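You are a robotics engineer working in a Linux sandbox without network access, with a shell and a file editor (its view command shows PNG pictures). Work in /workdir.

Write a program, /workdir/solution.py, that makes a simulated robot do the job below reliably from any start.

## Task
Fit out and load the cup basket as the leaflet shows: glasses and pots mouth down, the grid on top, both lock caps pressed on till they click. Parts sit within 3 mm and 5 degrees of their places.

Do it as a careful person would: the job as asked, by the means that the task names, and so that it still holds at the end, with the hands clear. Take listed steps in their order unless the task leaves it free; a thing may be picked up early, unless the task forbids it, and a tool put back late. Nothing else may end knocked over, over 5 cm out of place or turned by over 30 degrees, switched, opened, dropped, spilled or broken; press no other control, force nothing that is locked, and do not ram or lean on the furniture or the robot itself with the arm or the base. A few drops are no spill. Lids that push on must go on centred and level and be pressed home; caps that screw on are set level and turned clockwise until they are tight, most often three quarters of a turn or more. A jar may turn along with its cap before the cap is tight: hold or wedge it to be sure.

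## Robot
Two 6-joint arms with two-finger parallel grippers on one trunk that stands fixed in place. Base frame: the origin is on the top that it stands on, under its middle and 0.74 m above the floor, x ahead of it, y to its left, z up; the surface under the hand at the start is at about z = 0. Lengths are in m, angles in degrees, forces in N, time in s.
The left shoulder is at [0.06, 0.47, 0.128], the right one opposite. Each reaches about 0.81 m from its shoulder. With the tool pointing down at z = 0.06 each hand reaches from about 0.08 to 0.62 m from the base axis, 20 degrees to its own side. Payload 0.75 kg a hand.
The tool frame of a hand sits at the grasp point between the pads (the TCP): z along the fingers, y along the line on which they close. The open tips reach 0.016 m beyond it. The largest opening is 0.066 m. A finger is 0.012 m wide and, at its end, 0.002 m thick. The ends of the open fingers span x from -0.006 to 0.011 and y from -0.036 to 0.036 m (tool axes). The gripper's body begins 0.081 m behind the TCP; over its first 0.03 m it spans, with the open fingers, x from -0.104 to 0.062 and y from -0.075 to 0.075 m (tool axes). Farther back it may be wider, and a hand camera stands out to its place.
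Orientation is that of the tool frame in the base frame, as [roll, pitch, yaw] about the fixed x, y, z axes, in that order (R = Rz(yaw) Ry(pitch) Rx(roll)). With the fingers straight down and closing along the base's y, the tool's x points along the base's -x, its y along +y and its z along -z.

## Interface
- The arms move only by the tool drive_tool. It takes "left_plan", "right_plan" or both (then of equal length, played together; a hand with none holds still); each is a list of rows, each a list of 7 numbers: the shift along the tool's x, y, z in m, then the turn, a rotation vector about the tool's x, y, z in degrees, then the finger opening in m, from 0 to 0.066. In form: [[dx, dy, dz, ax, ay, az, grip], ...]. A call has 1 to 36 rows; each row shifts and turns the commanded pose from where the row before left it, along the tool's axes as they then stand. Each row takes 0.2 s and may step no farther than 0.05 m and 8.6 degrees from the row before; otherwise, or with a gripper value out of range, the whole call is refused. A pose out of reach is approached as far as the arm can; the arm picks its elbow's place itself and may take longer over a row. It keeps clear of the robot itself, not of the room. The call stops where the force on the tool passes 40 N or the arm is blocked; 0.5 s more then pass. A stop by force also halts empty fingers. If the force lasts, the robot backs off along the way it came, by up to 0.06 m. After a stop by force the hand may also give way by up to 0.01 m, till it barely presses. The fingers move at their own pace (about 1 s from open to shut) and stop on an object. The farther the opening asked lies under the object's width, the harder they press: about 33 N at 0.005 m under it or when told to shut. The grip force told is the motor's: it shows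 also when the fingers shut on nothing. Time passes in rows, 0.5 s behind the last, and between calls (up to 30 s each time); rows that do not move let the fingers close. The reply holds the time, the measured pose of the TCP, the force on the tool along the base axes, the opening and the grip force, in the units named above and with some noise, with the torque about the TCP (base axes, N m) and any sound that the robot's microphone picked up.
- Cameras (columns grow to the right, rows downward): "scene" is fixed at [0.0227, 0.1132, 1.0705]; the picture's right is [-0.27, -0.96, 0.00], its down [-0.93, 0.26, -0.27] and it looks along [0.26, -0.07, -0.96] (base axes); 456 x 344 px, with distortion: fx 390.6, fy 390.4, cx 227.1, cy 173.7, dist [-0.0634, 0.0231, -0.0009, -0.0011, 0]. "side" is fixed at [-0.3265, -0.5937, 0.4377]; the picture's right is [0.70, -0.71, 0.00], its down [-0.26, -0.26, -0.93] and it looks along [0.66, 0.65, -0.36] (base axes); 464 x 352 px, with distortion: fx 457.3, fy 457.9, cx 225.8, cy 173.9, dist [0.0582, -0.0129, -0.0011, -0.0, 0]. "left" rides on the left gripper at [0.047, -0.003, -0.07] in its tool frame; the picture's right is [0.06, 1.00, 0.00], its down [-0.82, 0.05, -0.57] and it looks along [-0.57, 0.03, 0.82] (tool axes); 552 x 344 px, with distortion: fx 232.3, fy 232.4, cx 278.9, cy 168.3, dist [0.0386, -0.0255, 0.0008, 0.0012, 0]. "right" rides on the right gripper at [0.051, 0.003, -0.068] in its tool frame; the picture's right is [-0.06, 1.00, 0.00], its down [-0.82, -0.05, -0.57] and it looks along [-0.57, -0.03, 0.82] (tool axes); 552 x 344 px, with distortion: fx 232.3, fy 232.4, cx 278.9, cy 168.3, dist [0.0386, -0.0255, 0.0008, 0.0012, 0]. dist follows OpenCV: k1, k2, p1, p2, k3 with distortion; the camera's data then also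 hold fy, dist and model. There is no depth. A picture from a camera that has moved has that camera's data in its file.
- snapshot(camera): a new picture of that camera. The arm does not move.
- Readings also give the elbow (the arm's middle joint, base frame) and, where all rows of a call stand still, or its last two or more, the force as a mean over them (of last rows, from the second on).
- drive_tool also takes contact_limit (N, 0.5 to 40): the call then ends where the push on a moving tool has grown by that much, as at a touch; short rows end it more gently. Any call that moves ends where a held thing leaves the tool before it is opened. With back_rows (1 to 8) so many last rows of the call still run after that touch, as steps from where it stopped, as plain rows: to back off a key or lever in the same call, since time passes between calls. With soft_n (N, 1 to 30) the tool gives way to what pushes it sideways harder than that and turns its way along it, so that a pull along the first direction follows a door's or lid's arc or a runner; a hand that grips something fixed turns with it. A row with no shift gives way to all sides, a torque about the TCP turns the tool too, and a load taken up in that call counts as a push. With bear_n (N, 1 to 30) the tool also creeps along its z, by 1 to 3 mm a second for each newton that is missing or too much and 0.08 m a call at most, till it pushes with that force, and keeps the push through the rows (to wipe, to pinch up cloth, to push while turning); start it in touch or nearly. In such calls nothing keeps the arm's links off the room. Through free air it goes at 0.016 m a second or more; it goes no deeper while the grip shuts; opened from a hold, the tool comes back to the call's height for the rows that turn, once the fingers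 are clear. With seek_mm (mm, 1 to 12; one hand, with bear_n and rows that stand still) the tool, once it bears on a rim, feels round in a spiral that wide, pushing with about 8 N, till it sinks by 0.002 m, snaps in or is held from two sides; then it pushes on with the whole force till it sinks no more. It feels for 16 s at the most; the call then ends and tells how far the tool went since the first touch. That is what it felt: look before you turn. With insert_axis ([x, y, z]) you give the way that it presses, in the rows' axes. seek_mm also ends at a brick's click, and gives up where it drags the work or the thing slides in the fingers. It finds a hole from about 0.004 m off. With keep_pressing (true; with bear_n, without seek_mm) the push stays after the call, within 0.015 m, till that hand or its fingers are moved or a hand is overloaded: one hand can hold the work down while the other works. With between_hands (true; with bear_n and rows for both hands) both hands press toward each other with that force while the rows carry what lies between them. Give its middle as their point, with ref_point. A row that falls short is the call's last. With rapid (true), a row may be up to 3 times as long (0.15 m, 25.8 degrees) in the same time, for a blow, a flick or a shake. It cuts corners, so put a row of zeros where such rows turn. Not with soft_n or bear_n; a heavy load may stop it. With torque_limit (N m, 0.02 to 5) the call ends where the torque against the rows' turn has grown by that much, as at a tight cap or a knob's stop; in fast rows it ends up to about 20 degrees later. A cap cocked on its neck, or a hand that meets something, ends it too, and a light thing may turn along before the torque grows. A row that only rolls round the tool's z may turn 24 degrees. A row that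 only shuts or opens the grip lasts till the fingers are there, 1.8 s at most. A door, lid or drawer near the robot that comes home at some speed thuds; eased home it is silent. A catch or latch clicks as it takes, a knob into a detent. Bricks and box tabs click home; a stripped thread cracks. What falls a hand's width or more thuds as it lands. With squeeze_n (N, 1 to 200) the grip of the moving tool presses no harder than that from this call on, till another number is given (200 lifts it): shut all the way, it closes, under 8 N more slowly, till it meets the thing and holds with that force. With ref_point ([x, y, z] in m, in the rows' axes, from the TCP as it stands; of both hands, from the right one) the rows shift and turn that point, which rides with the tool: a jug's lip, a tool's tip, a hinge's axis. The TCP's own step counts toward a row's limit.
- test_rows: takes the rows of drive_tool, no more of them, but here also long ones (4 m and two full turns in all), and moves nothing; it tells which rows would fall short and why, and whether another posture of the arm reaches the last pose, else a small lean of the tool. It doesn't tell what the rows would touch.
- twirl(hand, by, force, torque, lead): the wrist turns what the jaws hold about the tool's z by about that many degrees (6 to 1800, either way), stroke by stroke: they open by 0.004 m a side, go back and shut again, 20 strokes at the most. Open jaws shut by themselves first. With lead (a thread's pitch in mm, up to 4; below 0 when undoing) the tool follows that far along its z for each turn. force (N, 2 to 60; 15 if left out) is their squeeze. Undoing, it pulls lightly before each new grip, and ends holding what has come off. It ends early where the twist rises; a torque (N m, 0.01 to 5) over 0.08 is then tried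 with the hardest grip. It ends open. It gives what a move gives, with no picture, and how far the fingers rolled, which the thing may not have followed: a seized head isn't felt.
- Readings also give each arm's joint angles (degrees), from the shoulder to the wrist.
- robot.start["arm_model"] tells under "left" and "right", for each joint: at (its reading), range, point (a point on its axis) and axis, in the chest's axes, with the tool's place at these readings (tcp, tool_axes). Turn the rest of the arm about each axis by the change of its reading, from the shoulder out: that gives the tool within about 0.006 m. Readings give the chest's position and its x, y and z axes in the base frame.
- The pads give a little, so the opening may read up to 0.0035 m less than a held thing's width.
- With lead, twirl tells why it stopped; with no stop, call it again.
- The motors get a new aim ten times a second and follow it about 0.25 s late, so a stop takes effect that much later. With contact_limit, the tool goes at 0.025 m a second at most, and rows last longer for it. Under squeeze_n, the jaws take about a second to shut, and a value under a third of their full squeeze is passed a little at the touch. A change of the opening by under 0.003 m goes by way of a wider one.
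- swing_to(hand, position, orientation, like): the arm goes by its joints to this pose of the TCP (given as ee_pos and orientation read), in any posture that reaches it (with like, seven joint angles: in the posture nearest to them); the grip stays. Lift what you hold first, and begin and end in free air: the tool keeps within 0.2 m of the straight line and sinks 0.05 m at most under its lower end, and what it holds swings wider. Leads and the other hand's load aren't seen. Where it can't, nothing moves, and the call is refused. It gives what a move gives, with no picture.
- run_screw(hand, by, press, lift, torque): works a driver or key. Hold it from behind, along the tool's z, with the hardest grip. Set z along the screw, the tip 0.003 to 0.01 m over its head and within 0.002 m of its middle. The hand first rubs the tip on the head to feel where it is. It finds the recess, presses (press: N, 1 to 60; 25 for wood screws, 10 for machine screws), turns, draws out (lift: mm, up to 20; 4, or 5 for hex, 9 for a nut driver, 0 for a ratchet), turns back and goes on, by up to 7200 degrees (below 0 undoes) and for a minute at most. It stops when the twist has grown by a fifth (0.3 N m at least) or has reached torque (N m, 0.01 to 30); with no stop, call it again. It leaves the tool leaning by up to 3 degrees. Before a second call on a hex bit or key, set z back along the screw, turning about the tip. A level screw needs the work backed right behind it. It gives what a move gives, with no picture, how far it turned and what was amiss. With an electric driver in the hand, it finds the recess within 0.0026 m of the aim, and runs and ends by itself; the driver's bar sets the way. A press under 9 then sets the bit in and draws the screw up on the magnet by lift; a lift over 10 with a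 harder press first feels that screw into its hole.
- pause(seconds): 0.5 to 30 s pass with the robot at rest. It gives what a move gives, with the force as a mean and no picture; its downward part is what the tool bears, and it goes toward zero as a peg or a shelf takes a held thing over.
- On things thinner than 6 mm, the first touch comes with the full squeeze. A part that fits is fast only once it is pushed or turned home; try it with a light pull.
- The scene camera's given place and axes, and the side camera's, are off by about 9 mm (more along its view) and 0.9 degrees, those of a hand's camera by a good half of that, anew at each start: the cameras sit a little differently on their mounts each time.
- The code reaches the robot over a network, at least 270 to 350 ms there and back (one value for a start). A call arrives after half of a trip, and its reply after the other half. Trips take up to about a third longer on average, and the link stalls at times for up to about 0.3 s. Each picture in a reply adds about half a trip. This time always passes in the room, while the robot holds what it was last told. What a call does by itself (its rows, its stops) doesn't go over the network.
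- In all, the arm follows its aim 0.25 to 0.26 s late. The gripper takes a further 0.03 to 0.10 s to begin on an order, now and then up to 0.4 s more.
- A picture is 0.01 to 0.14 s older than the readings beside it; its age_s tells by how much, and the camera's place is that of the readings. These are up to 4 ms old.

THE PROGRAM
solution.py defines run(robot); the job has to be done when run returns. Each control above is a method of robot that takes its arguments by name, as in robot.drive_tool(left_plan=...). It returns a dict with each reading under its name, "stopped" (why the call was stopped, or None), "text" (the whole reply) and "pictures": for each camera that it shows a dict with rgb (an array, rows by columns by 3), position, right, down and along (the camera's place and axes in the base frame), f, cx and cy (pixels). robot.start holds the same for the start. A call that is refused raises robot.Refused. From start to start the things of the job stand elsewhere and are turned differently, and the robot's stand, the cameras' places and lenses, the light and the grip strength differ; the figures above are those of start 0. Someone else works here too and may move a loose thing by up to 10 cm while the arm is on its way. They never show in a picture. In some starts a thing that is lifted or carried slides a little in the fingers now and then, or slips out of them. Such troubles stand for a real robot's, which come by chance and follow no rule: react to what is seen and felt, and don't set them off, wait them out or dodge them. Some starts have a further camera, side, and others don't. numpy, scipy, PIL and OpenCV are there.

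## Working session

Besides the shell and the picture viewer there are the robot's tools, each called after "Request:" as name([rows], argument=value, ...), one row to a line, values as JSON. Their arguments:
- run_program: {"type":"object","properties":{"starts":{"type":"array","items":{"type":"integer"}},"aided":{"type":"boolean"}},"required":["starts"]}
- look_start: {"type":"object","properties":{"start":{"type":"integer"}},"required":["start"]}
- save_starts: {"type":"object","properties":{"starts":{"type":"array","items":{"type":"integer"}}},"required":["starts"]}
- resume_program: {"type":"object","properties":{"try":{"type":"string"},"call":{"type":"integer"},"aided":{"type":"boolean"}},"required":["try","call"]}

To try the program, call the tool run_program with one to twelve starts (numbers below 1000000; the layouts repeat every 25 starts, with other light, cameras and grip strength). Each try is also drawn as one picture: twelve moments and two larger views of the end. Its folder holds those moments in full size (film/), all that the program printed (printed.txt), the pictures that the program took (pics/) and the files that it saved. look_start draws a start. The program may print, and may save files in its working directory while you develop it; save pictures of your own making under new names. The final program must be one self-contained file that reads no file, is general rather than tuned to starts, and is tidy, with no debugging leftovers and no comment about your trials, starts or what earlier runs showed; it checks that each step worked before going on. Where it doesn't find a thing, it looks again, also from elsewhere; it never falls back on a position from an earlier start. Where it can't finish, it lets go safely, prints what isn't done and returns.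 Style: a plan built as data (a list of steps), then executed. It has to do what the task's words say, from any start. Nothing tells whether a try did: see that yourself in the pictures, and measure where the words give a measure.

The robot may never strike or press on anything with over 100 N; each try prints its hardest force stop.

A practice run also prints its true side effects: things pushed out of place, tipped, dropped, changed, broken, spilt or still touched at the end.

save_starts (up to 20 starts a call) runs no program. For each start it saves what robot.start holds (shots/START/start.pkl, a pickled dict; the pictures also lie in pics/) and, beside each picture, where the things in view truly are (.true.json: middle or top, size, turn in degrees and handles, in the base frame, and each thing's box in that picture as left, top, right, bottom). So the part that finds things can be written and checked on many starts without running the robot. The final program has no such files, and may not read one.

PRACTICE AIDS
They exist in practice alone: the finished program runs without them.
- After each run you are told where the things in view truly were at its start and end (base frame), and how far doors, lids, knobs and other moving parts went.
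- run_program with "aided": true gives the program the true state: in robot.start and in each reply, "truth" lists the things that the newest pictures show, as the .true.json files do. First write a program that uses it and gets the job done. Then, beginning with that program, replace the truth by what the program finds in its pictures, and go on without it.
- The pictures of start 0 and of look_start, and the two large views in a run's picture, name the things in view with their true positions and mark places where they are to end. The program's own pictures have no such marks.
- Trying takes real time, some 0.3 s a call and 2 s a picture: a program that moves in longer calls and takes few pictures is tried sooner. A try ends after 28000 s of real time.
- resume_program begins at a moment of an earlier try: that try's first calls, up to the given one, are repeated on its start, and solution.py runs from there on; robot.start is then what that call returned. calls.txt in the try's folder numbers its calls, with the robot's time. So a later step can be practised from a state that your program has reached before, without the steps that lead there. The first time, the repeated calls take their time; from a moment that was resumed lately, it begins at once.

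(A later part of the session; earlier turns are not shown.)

View /workdir/v/ma.png

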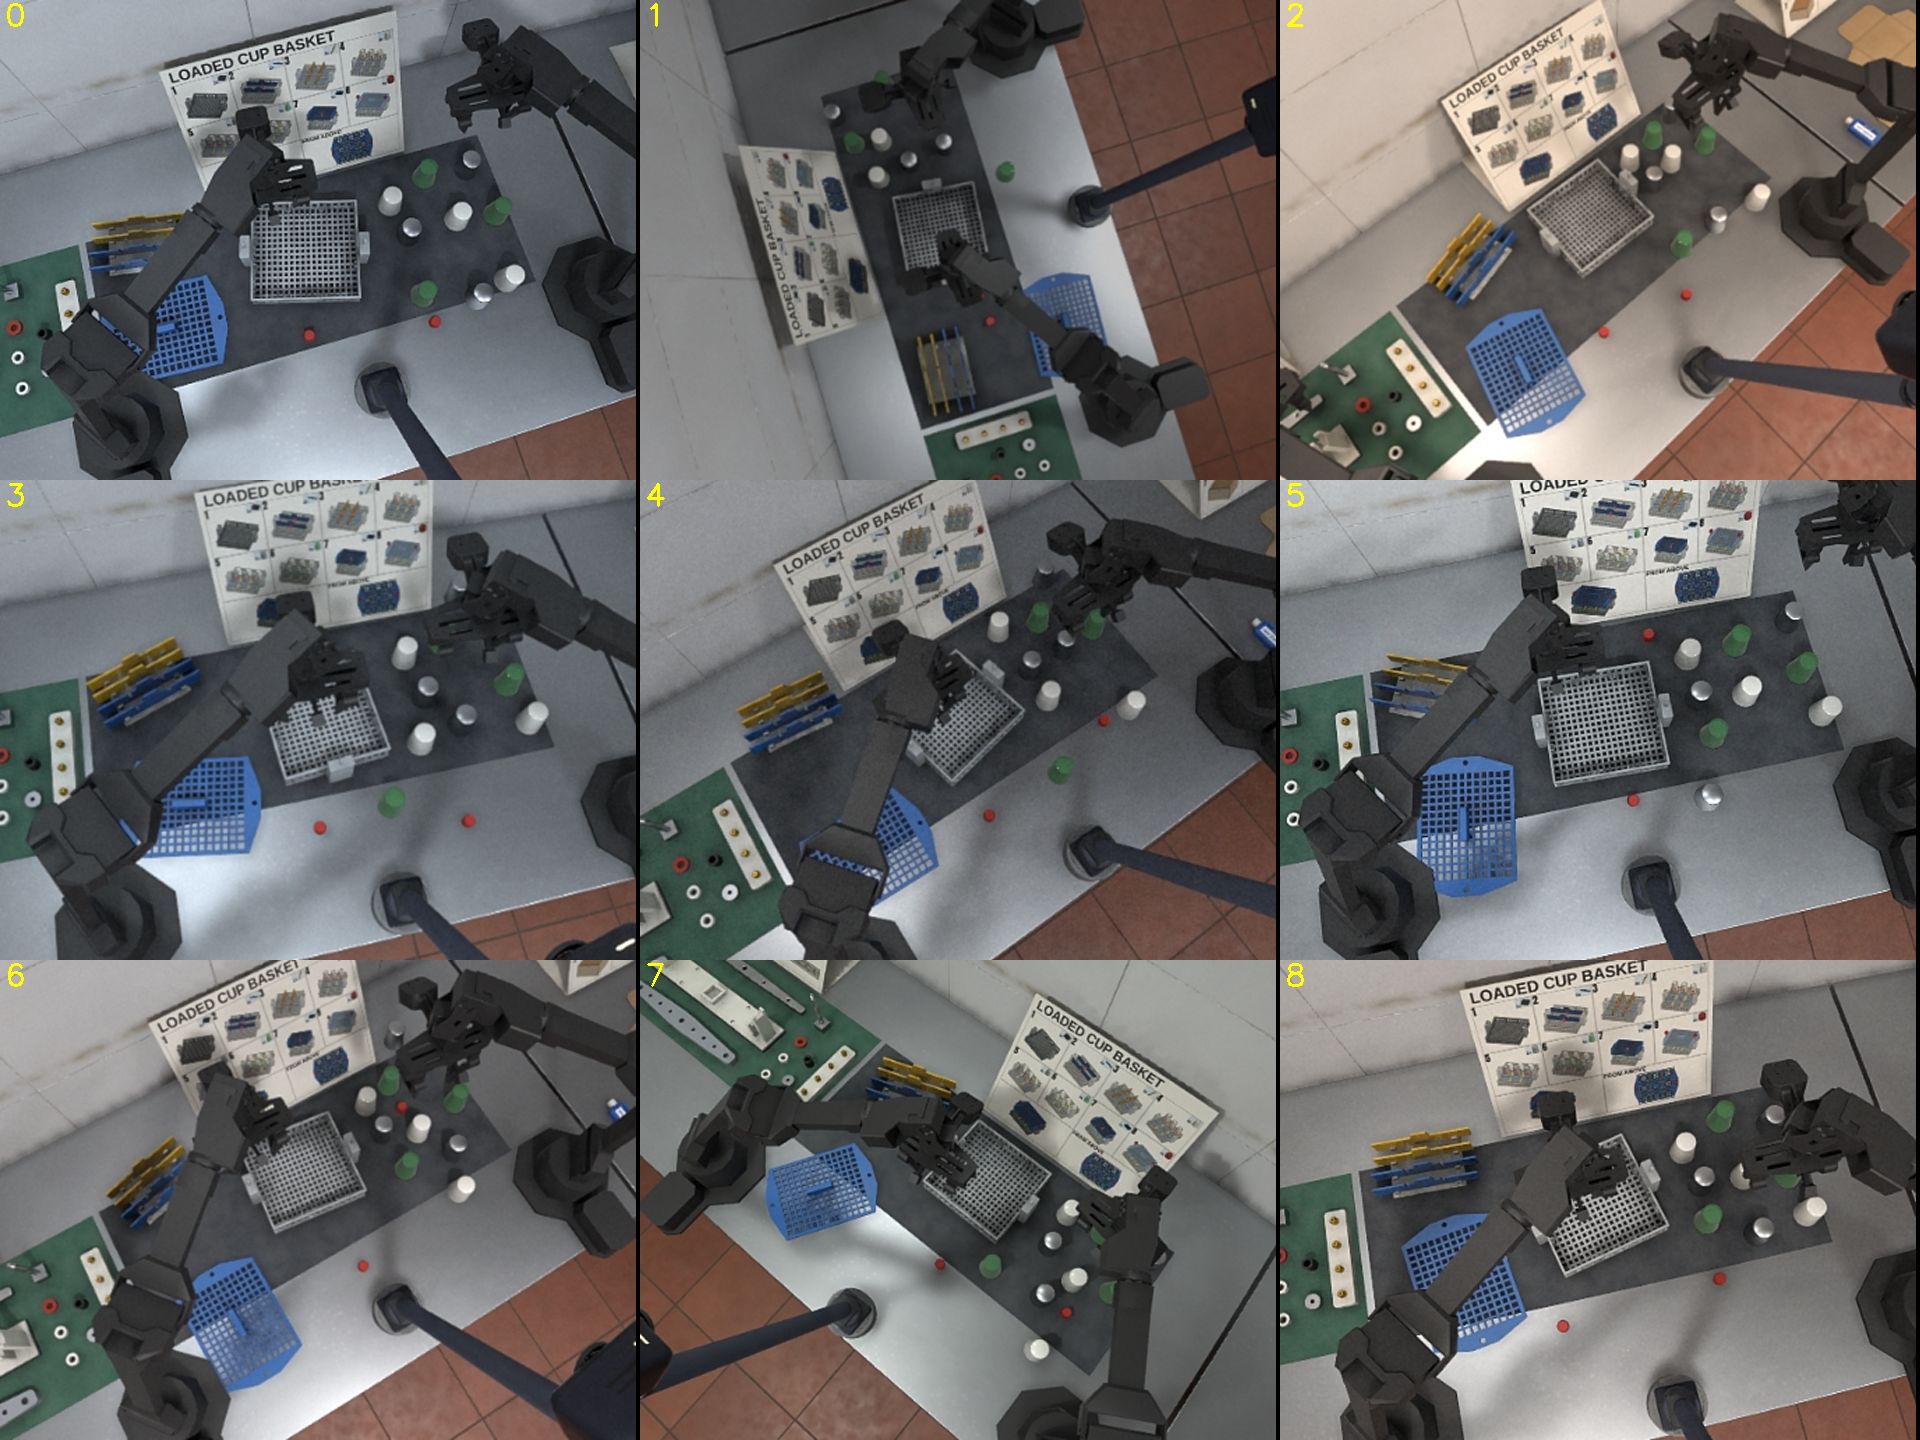

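View /workdir/v/mb.png

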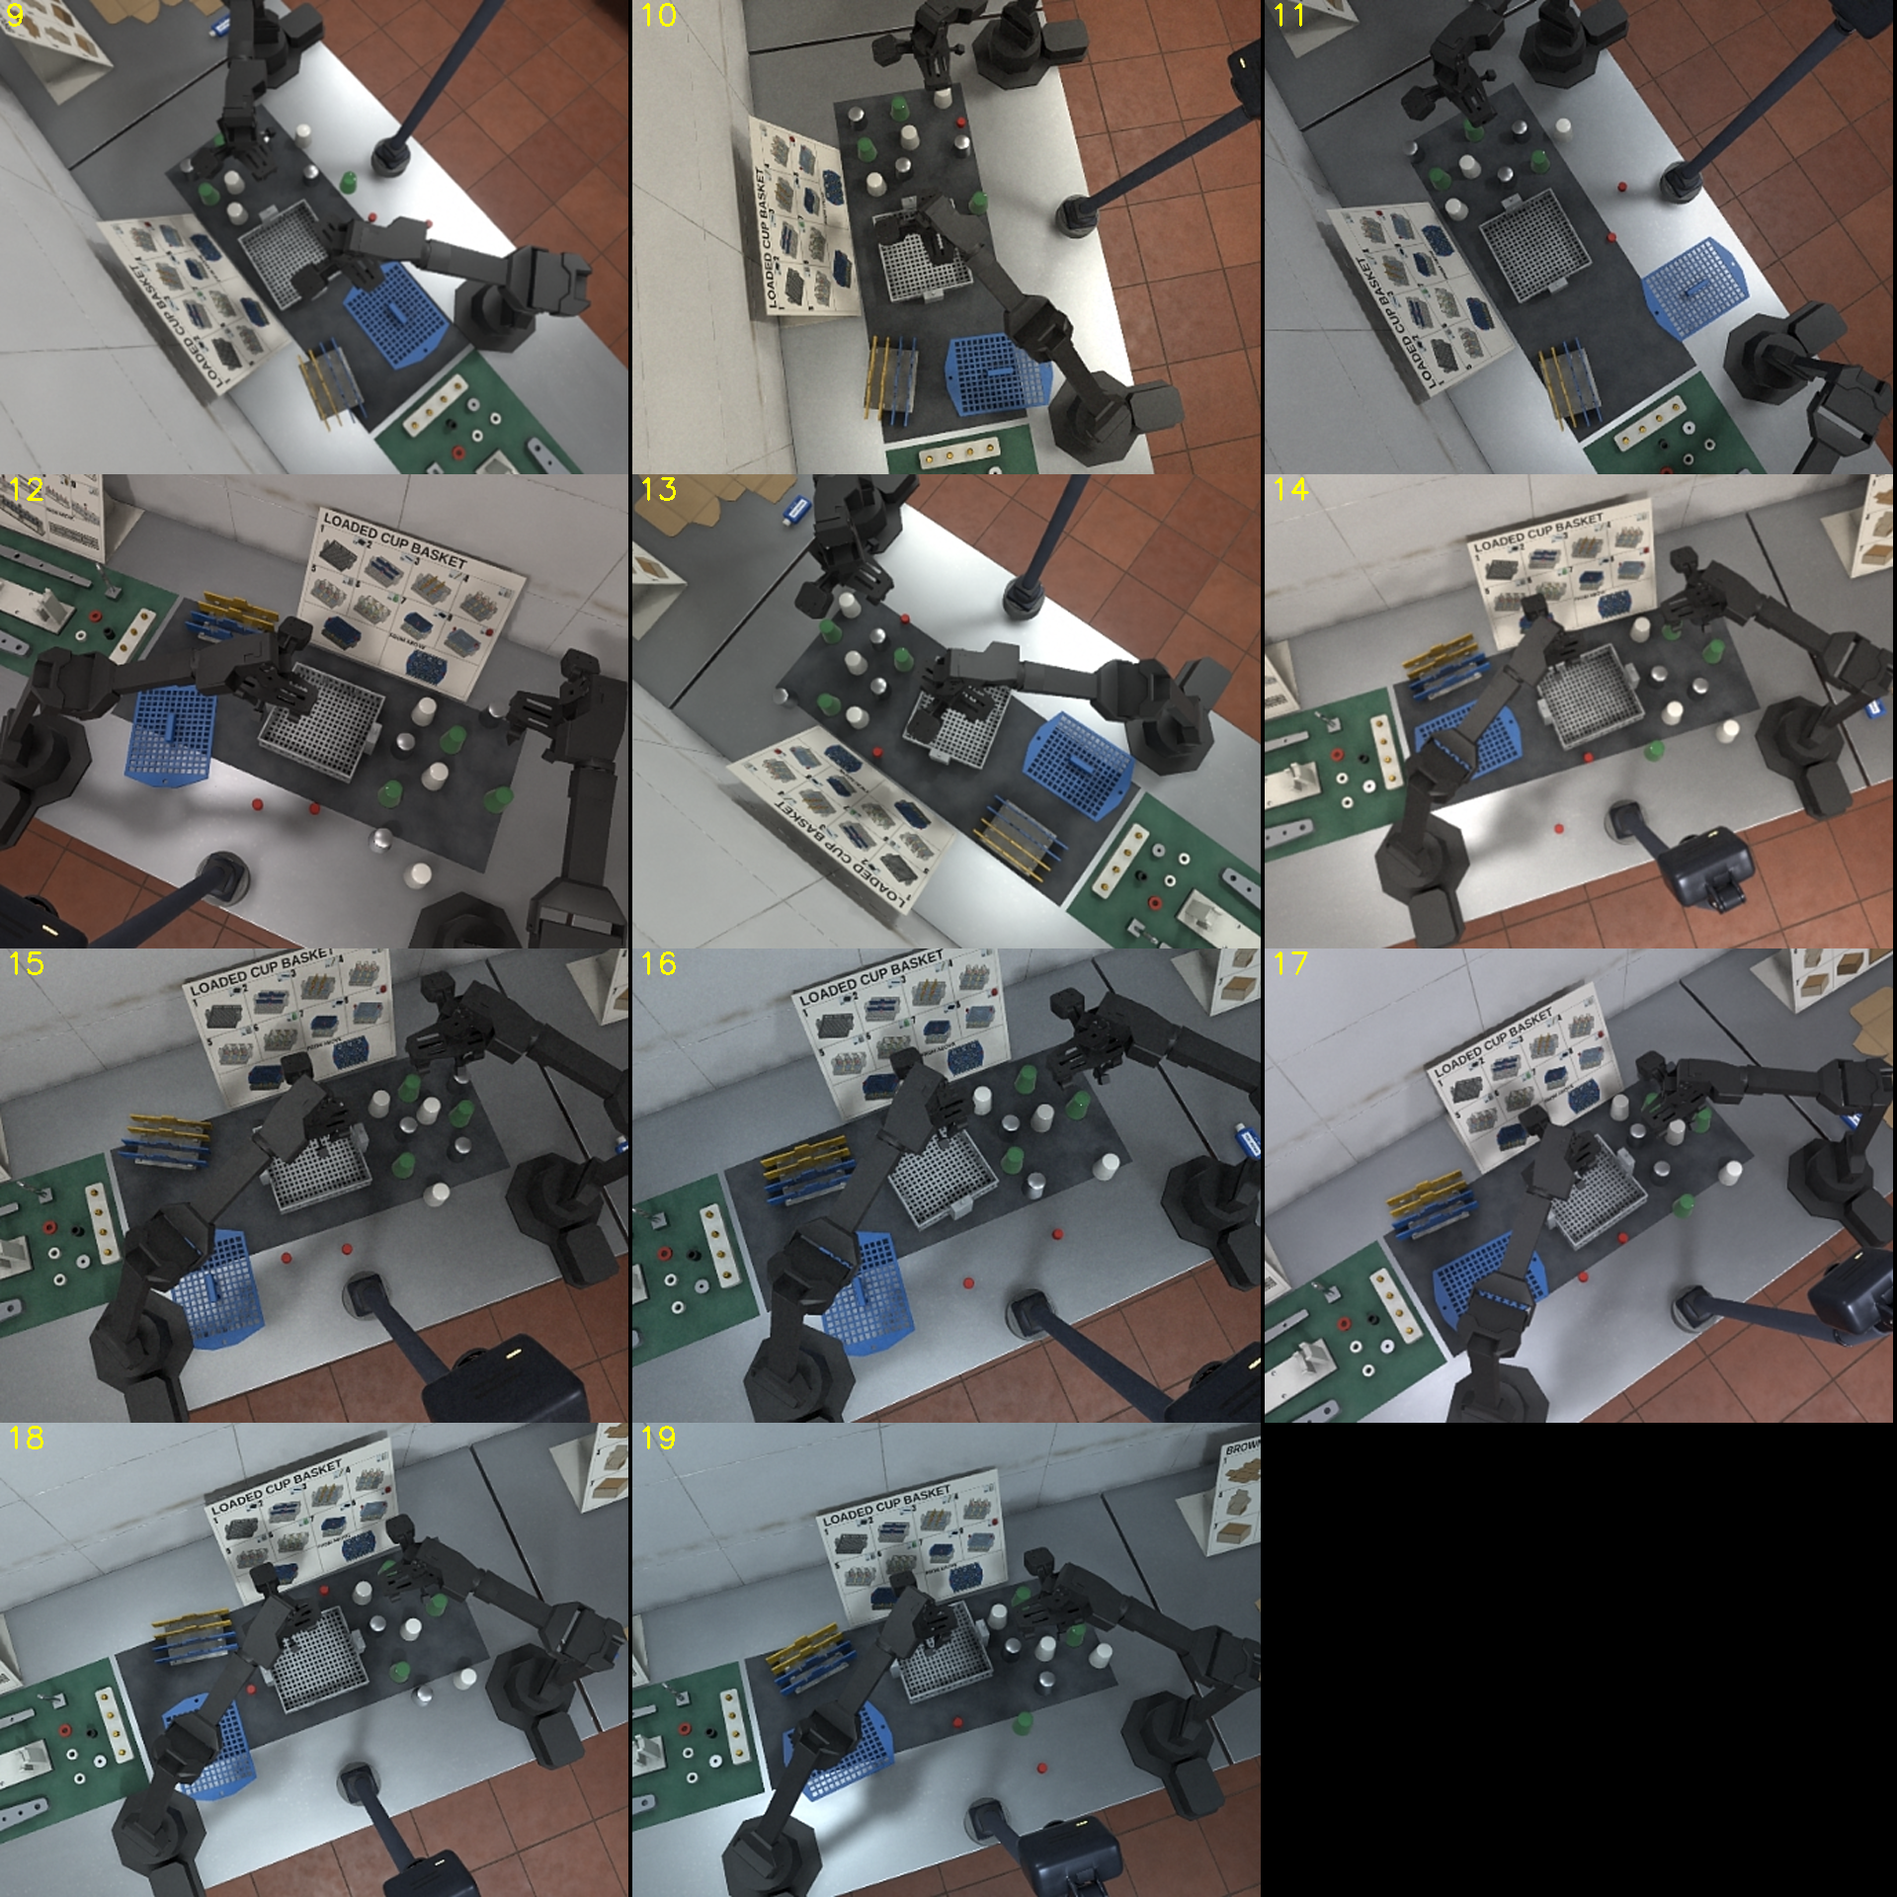

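```bash
cd /workdir; mkdir -p dev; cat > dev/u.py <<'E'
import pickle,cv2,numpy as np,json,glob,os
from scipy.spatial.transform import Rotation as Rot
np.set_printoptions(precision=4,suppress=True,linewidth=160)
def K(p): return np.array([[p['f'],0,p['cx']],[0,p.get('fy',p['f']),p['cy']],[0,0,1.]])
def Rc(p): return np.array([p['right'],p['down'],p['along']],float).T
def ray(p,uv):
    x=cv2.undistortPoints(np.array(uv,float).reshape(-1,1,2),K(p),np.array(p['dist'],float)).reshape(-1,2)
    d=np.c_[x,np.ones(len(x))]@Rc(p).T
    return d/np.linalg.norm(d,axis=1)[:,None]
def tri(obs):
    A=np.zeros((3,3));b=np.zeros(3)
    for p,uv in obs:
        d=ray(p,uv)[0];M=np.eye(3)-np.outer(d,d);A+=M;b+=M@np.array(p['position'])
    return np.linalg.solve(A,b)
def load(path):
    p=json.load(open(path.replace('.png','.json')));p['rgb']=cv2.imread(path)[:,:,::-1].copy();return p
def mont(ims,out,cols=2,k=1,labels=None):
    ims=[cv2.resize(i,None,fx=k,fy=k,interpolation=cv2.INTER_CUBIC if k>1 else cv2.INTER_AREA) for i in ims]
    h=max(i.shape[0] for i in ims);w=max(i.shape[1] for i in ims)
    o=np.zeros((h*((len(ims)+cols-1)//cols),w*cols,3),np.uint8)
    for n,i in enumerate(ims):
        i=np.ascontiguousarray(i)
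        if i.ndim==2:i=np.dstack([i]*3)
        if labels: cv2.putText(i,str(labels[n]),(4,18),0,0.6,(255,255,0),2)
        o[n//cols*h:n//cols*h+i.shape[0],n%cols*w:n%cols*w+i.shape[1]]=i
    cv2.imwrite(out,o[:,:,::-1])
E
cd /workdir; python3 -c "
import sys;sys.path.insert(0,'dev')
from u import *
d=pickle.load(open('shots/0/start.pkl','rb'))['pictures']
for a,b in (((115,50),(250,63)),((283,8),(405,75)),((289,109),(335,215)),((148,138),(210,168)),((219,180),(211,200))): print(tri([(d['scene'],a),(d['side'],b)]))
"; cat shots/10/pics/000_left.true.json; echo; cat shots/10/pics/000_side.true.json
```

```text
[0.5999 0.2257 0.2676]
[ 0.5972 -0.1905  0.2809]
[ 0.4272 -0.1795  0.0306]
[0.4633 0.2297 0.0101]
[0.2914 0.0601 0.0244]
{"time_s": 0.0, "things": [{"name": "cup basket", "centre": [0.384, 0.018, 0.048], "size": [0.244, 0.196, 0.092], "yaw": 93.0, "tilt": 0, "foot_top_z": [0.002, 0.094], "box": [110, -19, 385, 170]}, {"name": "long divider", "centre": [0.462, 0.312, 0.03], "size": [0.198, 0.004, 0.046], "yaw": -105.0, "tilt": 0, "foot_top_z": [0.007, 0.053], "box": [399, 133, 506, 173]}, {"name": "cross divider", "centre": [0.52, 0.296, 0.03], "size": [0.186, 0.004, 0.046], "yaw": -105.0, "tilt": 0, "foot_top_z": [0.007, 0.053]}, {"name": "long divider", "centre": [0.491, 0.304, 0.03], "size": [0.198, 0.004, 0.046], "yaw": -105.0, "tilt": 0, "foot_top_z": [0.007, 0.053]}, {"name": "cross divider", "centre": [0.549, 0.288, 0.03], "size": [0.186, 0.004, 0.046], "yaw": -105.0, "tilt": 0, "foot_top_z": [0.007, 0.053], "box": [366, 183, 463, 222]}, {"name": "shot glass", "centre": [0.229, -0.075, 0.033], "size": [0.048, 0.046, 0.062], "yaw": 57.0, "tilt": 180, "foot_top_z": [0.002, 0.064]}, {"name": "shot glass", "centre": [0.38, -0.351, 0.033], "size": [0.048, 0.046,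 0.062], "yaw": 88.0, "tilt": 180, "foot_top_z": [0.002, 0.064]}, {"name": "shot glass", "centre": [0.478, -0.257, 0.033], "size": [0.048, 0.046, 0.062], "yaw": 90.0, "tilt": 180, "foot_top_z": [0.002, 0.064], "box": [-12, 124, 65, 178]}, {"name": "sauce pot", "centre": [0.244, -0.225, 0.03], "size": [0.048, 0.046, 0.056], "yaw": 68.0, "tilt": 180, "foot_top_z": [0.002, 0.058]}, {"name": "sauce pot", "centre": [0.395, -0.191, 0.03], "size": [0.048, 0.046, 0.056], "yaw": 85.0, "tilt": 180, "foot_top_z": [0.002, 0.058], "box": [12, 55, 94, 113]}, {"name": "sauce pot", "centre": [0.488, -0.343, 0.03], "size": [0.048, 0.046, 0.056], "yaw": 57.0, "tilt": 180, "foot_top_z": [0.002, 0.058], "box": [-12, 132, 1, 157]}, {"name": "cream pot", "centre": [0.266, -0.368, 0.031], "size": [0.048, 0.046, 0.058], "yaw": 63.0, "tilt": 180, "foot_top_z": [0.002, 0.06]}, {"name": "cream pot", "centre": [0.367, -0.271, 0.031], "size": [0.048, 0.046, 0.058], "yaw": 99.0, "tilt": 180, "foot_top_z": [0.002, 0.06], "box": [-10, 29, 14, 74]}, {"name": "cream pot", "centre": [0.468, -0.164, 0.031], "size": [0.048, 0.046, 0.058], "yaw": 116.0, "tilt": 180, "foot_top_z": [0.002, 0.06], "box": [71, 120, 135, 158]}, {"name": "cover grid", "centre": [0.257, 0.328, 0.017], "size": [0.248, 0.176, 0.03], "yaw": -3.0, "tilt": 0, "foot_top_z": [0.002, 0.032], "box": [436, -18, 572, 104]}, {"name": "lock cap", "centre": [0.232, -0.294, 0.011], "size": [0.022, 0.022, 0.018], "yaw": -75.0, "tilt": 0, "foot_top_z": [0.002, 0.02]}]}
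{"time_s": 0.0, "things": [{"name": "cup basket", "centre": [0.384, 0.018, 0.048], "size": [0.244, 0.196, 0.092], "yaw": 93.0, "tilt": 0, "foot_top_z": [0.002, 0.094], "box": [166, 133, 261, 204]}, {"name": "long divider", "centre": [0.462, 0.312, 0.03], "size": [0.198, 0.004, 0.046], "yaw": -105.0, "tilt": 0, "foot_top_z": [0.007, 0.053], "box": [90, 208, 157, 253]}, {"name": "cross divider", "centre": [0.52, 0.296, 0.03], "size": [0.186, 0.004, 0.046], "yaw": -105.0, "tilt": 0, "foot_top_z": [0.007, 0.053], "box": [82, 195, 143, 236]}, {"name": "long divider", "centre": [0.491, 0.304, 0.03], "size": [0.198, 0.004, 0.046], "yaw": -105.0, "tilt": 0, "foot_top_z": [0.007, 0.053], "box": [85, 200, 151, 245]}, {"name": "cross divider", "centre": [0.549, 0.288, 0.03], "size": [0.186, 0.004, 0.046], "yaw": -105.0, "tilt": 0, "foot_top_z": [0.007, 0.053], "box": [76, 187, 138, 229]}, {"name": "shot glass", "centre": [0.229, -0.075, 0.033], "size": [0.048, 0.046, 0.062], "yaw": 57.0, "tilt": 180, "foot_top_z": [0.002, 0.064], "box": [267, 166, 283, 190]}, {"name": "shot glass", "centre": [0.38, -0.351, 0.033], "size": [0.048, 0.046, 0.062], "yaw": 88.0, "tilt": 180, "foot_top_z": [0.002, 0.064], "box": [275, 91, 289, 113]}, {"name": "shot glass", "centre": [0.478, -0.257, 0.033], "size": [0.048, 0.046, 0.062], "yaw": 90.0, "tilt": 180, "foot_top_z": [0.002, 0.064], "box": [237, 95, 250, 117]}, {"name": "sauce pot", "centre": [0.244, -0.225, 0.03], "size": [0.048, 0.046, 0.056], "yaw": 68.0, "tilt": 180, "foot_top_z": [0.002, 0.058], "box": [289, 133, 306, 156]}, {"name": "sauce pot", "centre": [0.395, -0.191, 0.03], "size": [0.048, 0.046, 0.056], "yaw": 85.0, "tilt": 180, "foot_top_z": [0.002, 0.058], "box": [244, 119, 259, 140]}, {"name": "sauce pot", "centre": [0.488, -0.343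, 0.03], "size": [0.048, 0.046, 0.056], "yaw": 57.0, "tilt": 180, "foot_top_z": [0.002, 0.058], "box": [247, 80, 261, 100]}, {"name": "cream pot", "centre": [0.266, -0.368, 0.031], "size": [0.048, 0.046, 0.058], "yaw": 63.0, "tilt": 180, "foot_top_z": [0.002, 0.06], "box": [307, 104, 323, 125]}, {"name": "cream pot", "centre": [0.367, -0.271, 0.031], "size": [0.048, 0.046, 0.058], "yaw": 99.0, "tilt": 180, "foot_top_z": [0.002, 0.06], "box": [265, 107, 279, 129]}, {"name": "cream pot", "centre": [0.468, -0.164, 0.031], "size": [0.048, 0.046, 0.058], "yaw": 116.0, "tilt": 180, "foot_top_z": [0.002, 0.06], "box": [227, 122, 236, 135]}, {"name": "cover grid", "centre": [0.257, 0.328, 0.017], "size": [0.248, 0.176, 0.03], "yaw": -3.0, "tilt": 0, "foot_top_z": [0.002, 0.032], "box": [126, 233, 232, 332]}, {"name": "lock cap", "centre": [0.232, -0.294, 0.011], "size": [0.022, 0.022, 0.018], "yaw": -75.0, "tilt": 0, "foot_top_z": [0.002, 0.02], "box": [308, 133, 316, 141]}]}
```

```bash
cd /workdir; cat > dev/ex_head.py <<'E'
import numpy as np, pickle, time, os
from scipy.spatial.transform import Rotation as Rot
np.set_printoptions(precision=4,suppress=True,linewidth=160)
DOWN=np.array([[-1.,0,0],[0,1,0],[0,0,-1]])
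def ori(yaw=0,pitch=0,roll=0):
    # pitch>0: fingers swing forward (camera looks more ahead)
    return Rot.from_euler('z',yaw,degrees=True).as_matrix()@Rot.from_euler('y',-pitch,degrees=True).as_matrix()@Rot.from_euler('x',roll,degrees=True).as_matrix()@DOWN
LOG=[]
class Arm:
    def __init__(s,robot,name):
        s.r=robot;s.n=name;s.read(robot.start);s.cp=s.p.copy();s.cR=s.R.copy();s.g=0.066
    def read(s,d):
        s.d=d;s.p=np.array(d[s.n+'_ee_pos']);s.R=Rot.from_euler('xyz',d[s.n+'_orientation'],degrees=True).as_matrix()
    def go(s,p,R=None,g=None,step=0.03,still=0,**kw):
        p=np.array(p,float);R=s.cR if R is None else R
        if g is not None:s.g=g
        rv=Rot.from_matrix(s.cR.T@R).as_rotvec()
        n=int(max(1,np.ceil(np.linalg.norm(p-s.cp)/step),np.ceil(np.degrees(np.linalg.norm(rv))/7)))
        rows=[];Rk=s.cR
        for i in range(n):
            rows.append([*map(float,Rk.T@(p-s.cp)/n),*map(float,np.degrees(rv/n)),s.g]);Rk=Rk@Rot.from_rotvec(rv/n).as_matrix()
        rows+=[[0,0,0,0,0,0,s.g]]*still
        t=time.time()
        d=s.r.drive_tool(**{s.n+'_plan':rows},**kw);s.read(d);s.cp=p;s.cR=R
        print(s.n,'t',d['time'],'cmd',p,'err mm',(s.p-p)*1000,'deg',np.degrees(Rot.from_matrix(s.R@R.T).as_rotvec()).round(2),'F',d[s.n+'_force'],'M',d[s.n+'_moment'],'g',d[s.n+'_grip_width'],d[s.n+'_grip_force'],d['stopped'],list(d.get('pictures',{})),round(time.time()-t,1))
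        LOG.append(('go',s.n,p,R,d))
        return d
    def snap(s,cam=None):
        d=s.r.snapshot(camera=cam or s.n);LOG.append(('snap',s.n,s.cp,s.cR,d));return d
    def cam_at(s,c,R):
        return s.go(np.array(c)-R@np.array([0.049,0,-0.069]),R)
def dump(): pickle.dump(LOG,open('log.pkl','wb'))
E
cat dev/ex_head.py > solution.py; cat >> solution.py <<'E'
def run(robot):
    print(os.getcwd(),os.listdir('.'),[a for a in dir(robot) if a[0]!='_'])
    print(robot.start.get('truth'))
    L=Arm(robot,'left');Rr=Arm(robot,'right')
    Rr.go([0.28,-0.42,0.25])
    d=L.go(L.cp);print({k:v for k,v in d.items() if k!='pictures'})
    L.go(L.cp);L.go(L.cp)
    nrm=np.array([-0.863,0,0.505]);up=np.array([0.505,0,0.863])
    R=ori(0,25)
    for h,ys in ((0.20,(0.16,0.07,-0.02,-0.11)),(0.115,(-0.11,-0.02,0.07,0.16))):
        for y in ys:
            L.cam_at(np.array([0.445,y,0.01])+up*h+nrm*0.15,R)
            d=L.snap()
    print({k:v for k,v in d.items() if k!='pictures'})
    for y in (0.12,-0.07):
        L.cam_at([0.375,y,0.19],ori(0,12));L.snap()
    L.go([0.3,0.3,0.25],ori())
    L.snap('scene')
    dump()
E
```

```text
(no output)
```

Request:
run_program(starts=[0], aided=true)

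```text
start 0: the program ran to its end; ended at 31 s after 26 calls; force stops 0; side effects: none; picture: runs/003_start0/film.png
truly, at the start (base frame, m): 
truly, at the end (base frame, m): 
ht_grip_width': 0.066, 'right_grip_force': 0.0, 'right_joint angles': [13.3, -24.4, 0.0, 110.1, -0.1, 94.9, 13.0], 'right_elbow': [-0.0079, -0.4859, 0.4261], "left joints allow a turn about the tool's z of": [220.0, -120.0], 'chest position': [0.0002, 0.0001, 0.1279], 'chest axes': [[1.0, 0.0, 0.0], [0.0, 1.0, 0.0], [0.0, 0.0, 1.0]], 'truth': []}
left t 4.1 cmd [0.3355 0.1078 0.2246] err mm [ 0.1  0.  -0.1] deg [ 0.1 -0.  -0.1] F [0.4, 0.0, -0.2] M [-0.02, 0.05, -0.02] g 0.066 0.1 None [] 0.4
left t 5.2 cmd [0.3355 0.1078 0.2246] err mm [ 0.1  0.  -0.1] deg [ 0.1 -0.  -0.1] F [0.7, -0.1, 1.2] M [-0.07, 0.03, -0.01] g 0.066 0.1 None [] 0.4
left t 7.2 cmd [0.4901 0.16   0.2165] err mm [-2.2197 -0.2     2.6769] deg [-0.54  0.2   0.15] F [-0.8, 0.7, 0.5] M [0.01, 0.09, 0.01] g 0.066 0.1 None [] 1.1
left t 9.3 cmd [0.4901 0.07   0.2165] err mm [-1.5197 -0.8     1.3769] deg [-0.09  0.4  -0.44] F [-5.1, 7.1, -2.8] M [-0.03, 0.01, -0.04] g 0.066 0.1 None [] 0.7
left t 10.9 cmd [ 0.4901 -0.02    0.2165] err mm [-0.3197 72.5     4.1769] deg [-0.63 -0.1  -0.2 ] F [-1.2, 2.5, -0.1] M [-0.05, -0.01, -0.03] g 0.066 0.2 None [] 0.6
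left t 12.5 cmd [ 0.4901 -0.11    0.2165] err mm [ -0.3197 162.5      1.8769] deg [-0.27  0.2  -0.03] F [-0.7, 1.2, -0.2] M [-0.14, -0.08, -0.01] g 0.066 0.0 None [] 0.5
left t 14.8 cmd [ 0.4472 -0.11    0.1432] err mm [ -0.3947 162.3    -13.8681] deg [ 0.92  1.2  -0.09] F [4.1, -6.8, 0.5] M [0.04, 0.09, 0.03] g 0.066 0.1 None [] 0.8
left t 16.8 cmd [ 0.4472 -0.02    0.1432] err mm [  0.9053 161.7     -8.8681] deg [0.55 0.8  0.15] F [5.2, -4.1, -0.2] M [0.12, -0.02, 0.08] g 0.066 0.0 None [] 0.7
left t 19.1 cmd [0.4472 0.07   0.1432] err mm [  0.0053 161.7     -7.9681] deg [0.18 0.8  0.08] F [3.7, -4.1, -0.5] M [0.13, 0.08, 0.04] g 0.066 0.1 None [] 0.8
left t 21.0 cmd [0.4472 0.16   0.1432] err mm [ -0.8947 163.3     -5.8681] deg [-0.18  0.9   0.02] F [4.9, -1.8, 0.1] M [0.09, 0.06, -0.01] g 0.066 0.0 None [] 0.7
{'stopped': None, 'text': 'taken', 'taken': '', 'truth': []}
left t 22.9 cmd [0.4373 0.12   0.1327] err mm [ -3.1751 164.8     -0.7955] deg [-0.39 -0.3   0.02] F [-3.9, 1.3, 0.0] M [0.0, -0.06, -0.02] g 0.066 0.0 None [] 0.6
left t 25.8 cmd [ 0.4373 -0.07    0.1327] err mm [ -4.5751 164.2      1.6045] deg [-0.39  0.3  -0.28] F [-4.0, 4.8, -0.9] M [-0.12, 0.0, -0.01] g 0.066 0.0 None [] 1.4
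left t 30.0 cmd [0.3  0.3  0.25] err mm [  0.  163.9  -3.2] deg [-0.6 -0.1 -0.1] F [2.9, -0.6, 2.1] M [0.01, -0.1, -0.02] g 0.066 0.0 None [] 1.5
```

```bash
cd /workdir; ls runs/003_start0 runs/003_start0/pics | head -80; head -c 3500 runs/003_start0/printed.txt; cat runs/003_start0/calls.txt | cut -c1-200 | head -30; python3 -c "
import sys;sys.path.insert(0,'dev')
from u import *
L=pickle.load(open('runs/003_start0/log.pkl','rb'))
for l in L:
    if l[0]=='go' and abs(l[2][1]+0.02)<1e-3: print(l[4]['text']);break
ims=[list(l[4]['pictures'].values())[0]['rgb'][::-1,::-1] for l in L if l[0]=='snap']
mont(ims[:10],'v/a.png',3,1.2)
"
```

```text
runs/003_start0:
calls.txt
film
film.png
log.pkl
pics
printed.txt
solution.py

runs/003_start0/pics:
000_left.json
000_left.png
000_right.json
000_right.png
000_scene.json
000_scene.png
000_side.json
000_side.png
007_left.json
007_left.png
009_left.json
009_left.png
012_left.json
012_left.png
014_left.json
014_left.png
016_left.json
016_left.png
019_left.json
019_left.png
021_left.json
021_left.png
023_left.json
023_left.png
026_left.json
026_left.png
028_left.json
028_left.png
031_scene.json
031_scene.png
/workdir/runs/003_start0 ['.link', 'solution.py', 'printed.txt', 'pics'] ['Refused', 'start']
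[]
right t 1.9 cmd [ 0.28 -0.42  0.25] err mm [ 2.6  2.7 -0.6] deg [ 0.3  0.  -0.1] F [2.3, 0.4, 1.3] M [0.06, -0.09, 0.02] g 0.066 0.0 None [] 0.8
left t 3.0 cmd [0.3355 0.1078 0.2246] err mm [ 0.2  0.  -0.1] deg [ 0.1 -0.  -0. ] F [0.1, 0.5, 0.6] M [-0.05, 0.0, 0.02] g 0.066 0.0 None [] 0.4
{'stopped': None, 'text': "time: 3.0\nleft_ee_pos: [0.3357, 0.1078, 0.2245]\nleft_orientation: [179.2, -0.5, 179.8]\nleft_force: [0.1, 0.5, 0.6]\nleft_mean force: [-0.06, 0.29, 0.34]\nleft_moment: [-0.05, 0.0, 0.02]\nleft_grip_width: 0.066\nleft_grip_force: 0.0\nleft_joint angles: [52.7, 20.4, 0.0, 62.7, 0.0, 97.8, 52.5]\nleft_elbow: [0.157, 0.342, 0.388]\nright_ee_pos: [0.2812, -0.4179, 0.2489]\nright_orientation: [-179.7, -0.5, -179.7]\nright_force: [3.5, 0.4, 1.9]\nright_mean force: [3.28, 0.82, 1.31]\nright_moment: [-0.03, -0.01, -0.01]\nright_grip_width: 0.066\nright_grip_force: 0.0\nright_joint angles: [13.3, -24.4, 0.0, 110.1, -0.1, 94.9, 13.0]\nright_elbow: [-0.0079, -0.4859, 0.4261]\nleft joints allow a turn about the tool's z of: [220.0, -120.0]\nchest position: [0.0002, 0.0001, 0.1279]\nchest axes: [[1.0, 0.0, 0.0], [0.0, 1.0, 0.0], [0.0, 0.0, 1.0]]", 'time': 3.0, 'left_ee_pos': [0.3357, 0.1078, 0.2245], 'left_orientation': [179.2, -0.5, 179.8], 'left_force': [0.1, 0.5, 0.6], 'left_mean force': [-0.06, 0.29, 0.34], 'left_moment': [-0.05, 0.0, 0.02], 'left_grip_width': 0.066, 'left_grip_force': 0.0, 'left_joint angles': [52.7, 20.4, 0.0, 62.7, 0.0, 97.8, 52.5], 'left_elbow': [0.157, 0.342, 0.388], 'right_ee_pos': [0.2812, -0.4179, 0.2489], 'right_orientation': [-179.7, -0.5, -179.7], 'right_force': [3.5, 0.4, 1.9], 'right_mean force': [3.28, 0.82, 1.31], 'right_moment': [-0.03, -0.01, -0.01], 'right_grip_width': 0.066, 'right_grip_force': 0.0, 'right_joint angles': [13.3,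 -24.4, 0.0, 110.1, -0.1, 94.9, 13.0], 'right_elbow': [-0.0079, -0.4859, 0.4261], "left joints allow a turn about the tool's z of": [220.0, -120.0], 'chest position': [0.0002, 0.0001, 0.1279], 'chest axes': [[1.0, 0.0, 0.0], [0.0, 1.0, 0.0], [0.0, 0.0, 1.0]], 'truth': []}
left t 4.1 cmd [0.3355 0.1078 0.2246] err mm [ 0.1  0.  -0.1] deg [ 0.1 -0.  -0.1] F [0.4, 0.0, -0.2] M [-0.02, 0.05, -0.02] g 0.066 0.1 None [] 0.4
left t 5.2 cmd [0.3355 0.1078 0.2246] err mm [ 0.1  0.  -0.1] deg [ 0.1 -0.  -0.1] F [0.7, -0.1, 1.2] M [-0.07, 0.03, -0.01] g 0.066 0.1 None [] 0.4
left t 7.2 cmd [0.4901 0.16   0.2165] err mm [-2.2197 -0.2     2.6769] deg [-0.54  0.2   0.15] F [-0.8, 0.7, 0.5] M [0.01, 0.09, 0.01] g 0.066 0.1 None [] 1.1
left t 9.3 cmd [0.4901 0.07   0.2165] err mm [-1.5197 -0.8     1.3769] deg [-0.09  0.4  -0.44] F [-5.1, 7.1, -2.8] M [-0.03, 0.01, -0.04] g 0.066 0.1 None [] 0.7
left t 10.9 cmd [ 0.4901 -0.02    0.2165] err mm [-0.3197 72.5     4.1769] deg [-0.63 -0.1  -0.2 ] F [-1.2, 2.5, -0.1] M [-0.05, -0.01, -0.03] g 0.066 0.2 None [] 0.6
left t 12.5 cmd [ 0.4901 -0.11    0.2165] err mm [ -0.3197 162.5      1.8769] deg [-0.27  0.2  -0.03] F [-0.7, 1.2, -0.2] M [-0.14, -0.08, -0.01] g 0.066 0.0 None [] 0.5
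left t 14.8 cmd [ 0.4472 -0.11    0.1432] err mm [ -0.3947 162.3    -13.8681] deg [ 0.92  1.2  -0.09] F [4.1, -6.8, 0.5] M [0.04, 0.09, 0.03] g 0.066 0.1 None [] 0.8
left t 16.8 cmd [ 0.4472 -0.02    0.1432] err mm [  0.9053 161.7     -8.8681] deg [0.55 0.8  0.15] F [5.2, -4.1, -0.2] M [0.12, -0.02, 0.08] g 0.066 0.0 None [] 0.7
left t 19.1 cmd [0.4472 0.07   0.1432] err mm 1 1.9 s drive_tool
2 3.0 s drive_tool
3 4.1 s drive_tool
4 5.2 s drive_tool
5 7.2 s drive_tool
6 7.7 s snapshot
7 9.3 s drive_tool
8 9.7 s snapshot
9 10.9 s drive_tool
10 11.3 s snapshot
11 12.5 s drive_tool
12 12.9 s snapshot
13 14.8 s drive_tool
14 15.2 s snapshot
15 16.8 s drive_tool
16 17.1 s snapshot
17 19.1 s drive_tool
18 19.4 s snapshot
19 21.0 s drive_tool
20 21.4 s snapshot
21 22.9 s drive_tool
22 23.3 s snapshot
23 25.8 s drive_tool
24 26.1 s snapshot
25 30.0 s drive_tool
26 30.4 s snapshot
time: 10.9
left_ee_pos: [0.4898, 0.0525, 0.2207]
left_orientation: [-179.3, 25.1, -179.9]
left_force: [-1.2, 2.5, -0.1]
left_moment: [-0.05, -0.01, -0.03]
left_grip_width: 0.066
left_grip_force: 0.2
left_joint angles: [50.3, 50.6, 0.0, 13.8, -18.8, 98.1, 44.7]
left_elbow: [0.2319, 0.2629, 0.272]
left hand out of reach, approached as far as the arm can: row 1 (row 1: the arm is stretched; short by 0.006 m and 0.0 degrees)
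right_ee_pos: [0.2801, -0.4183, 0.2483]
right_orientation: [-179.7, -0.5, -179.7]
right_force: [1.5, 0.2, 1.8]
right_moment: [0.03, 0.05, 0.0]
right_grip_width: 0.066
right_grip_force: 0.0
right_joint angles: [13.3, -24.7, 0.0, 110.3, -0.1, 94.9, 13.0]
right_elbow: [-0.0089, -0.4857, 0.4261]
left joints allow a turn about the tool's z of: [220.0, -130.0]
chest position: [0.0002, 0.0001, 0.1279]
chest axes: [[1.0, 0.0, 0.0], [0.0, 1.0, 0.0], [0.0, 0.0, 1.0]]
```

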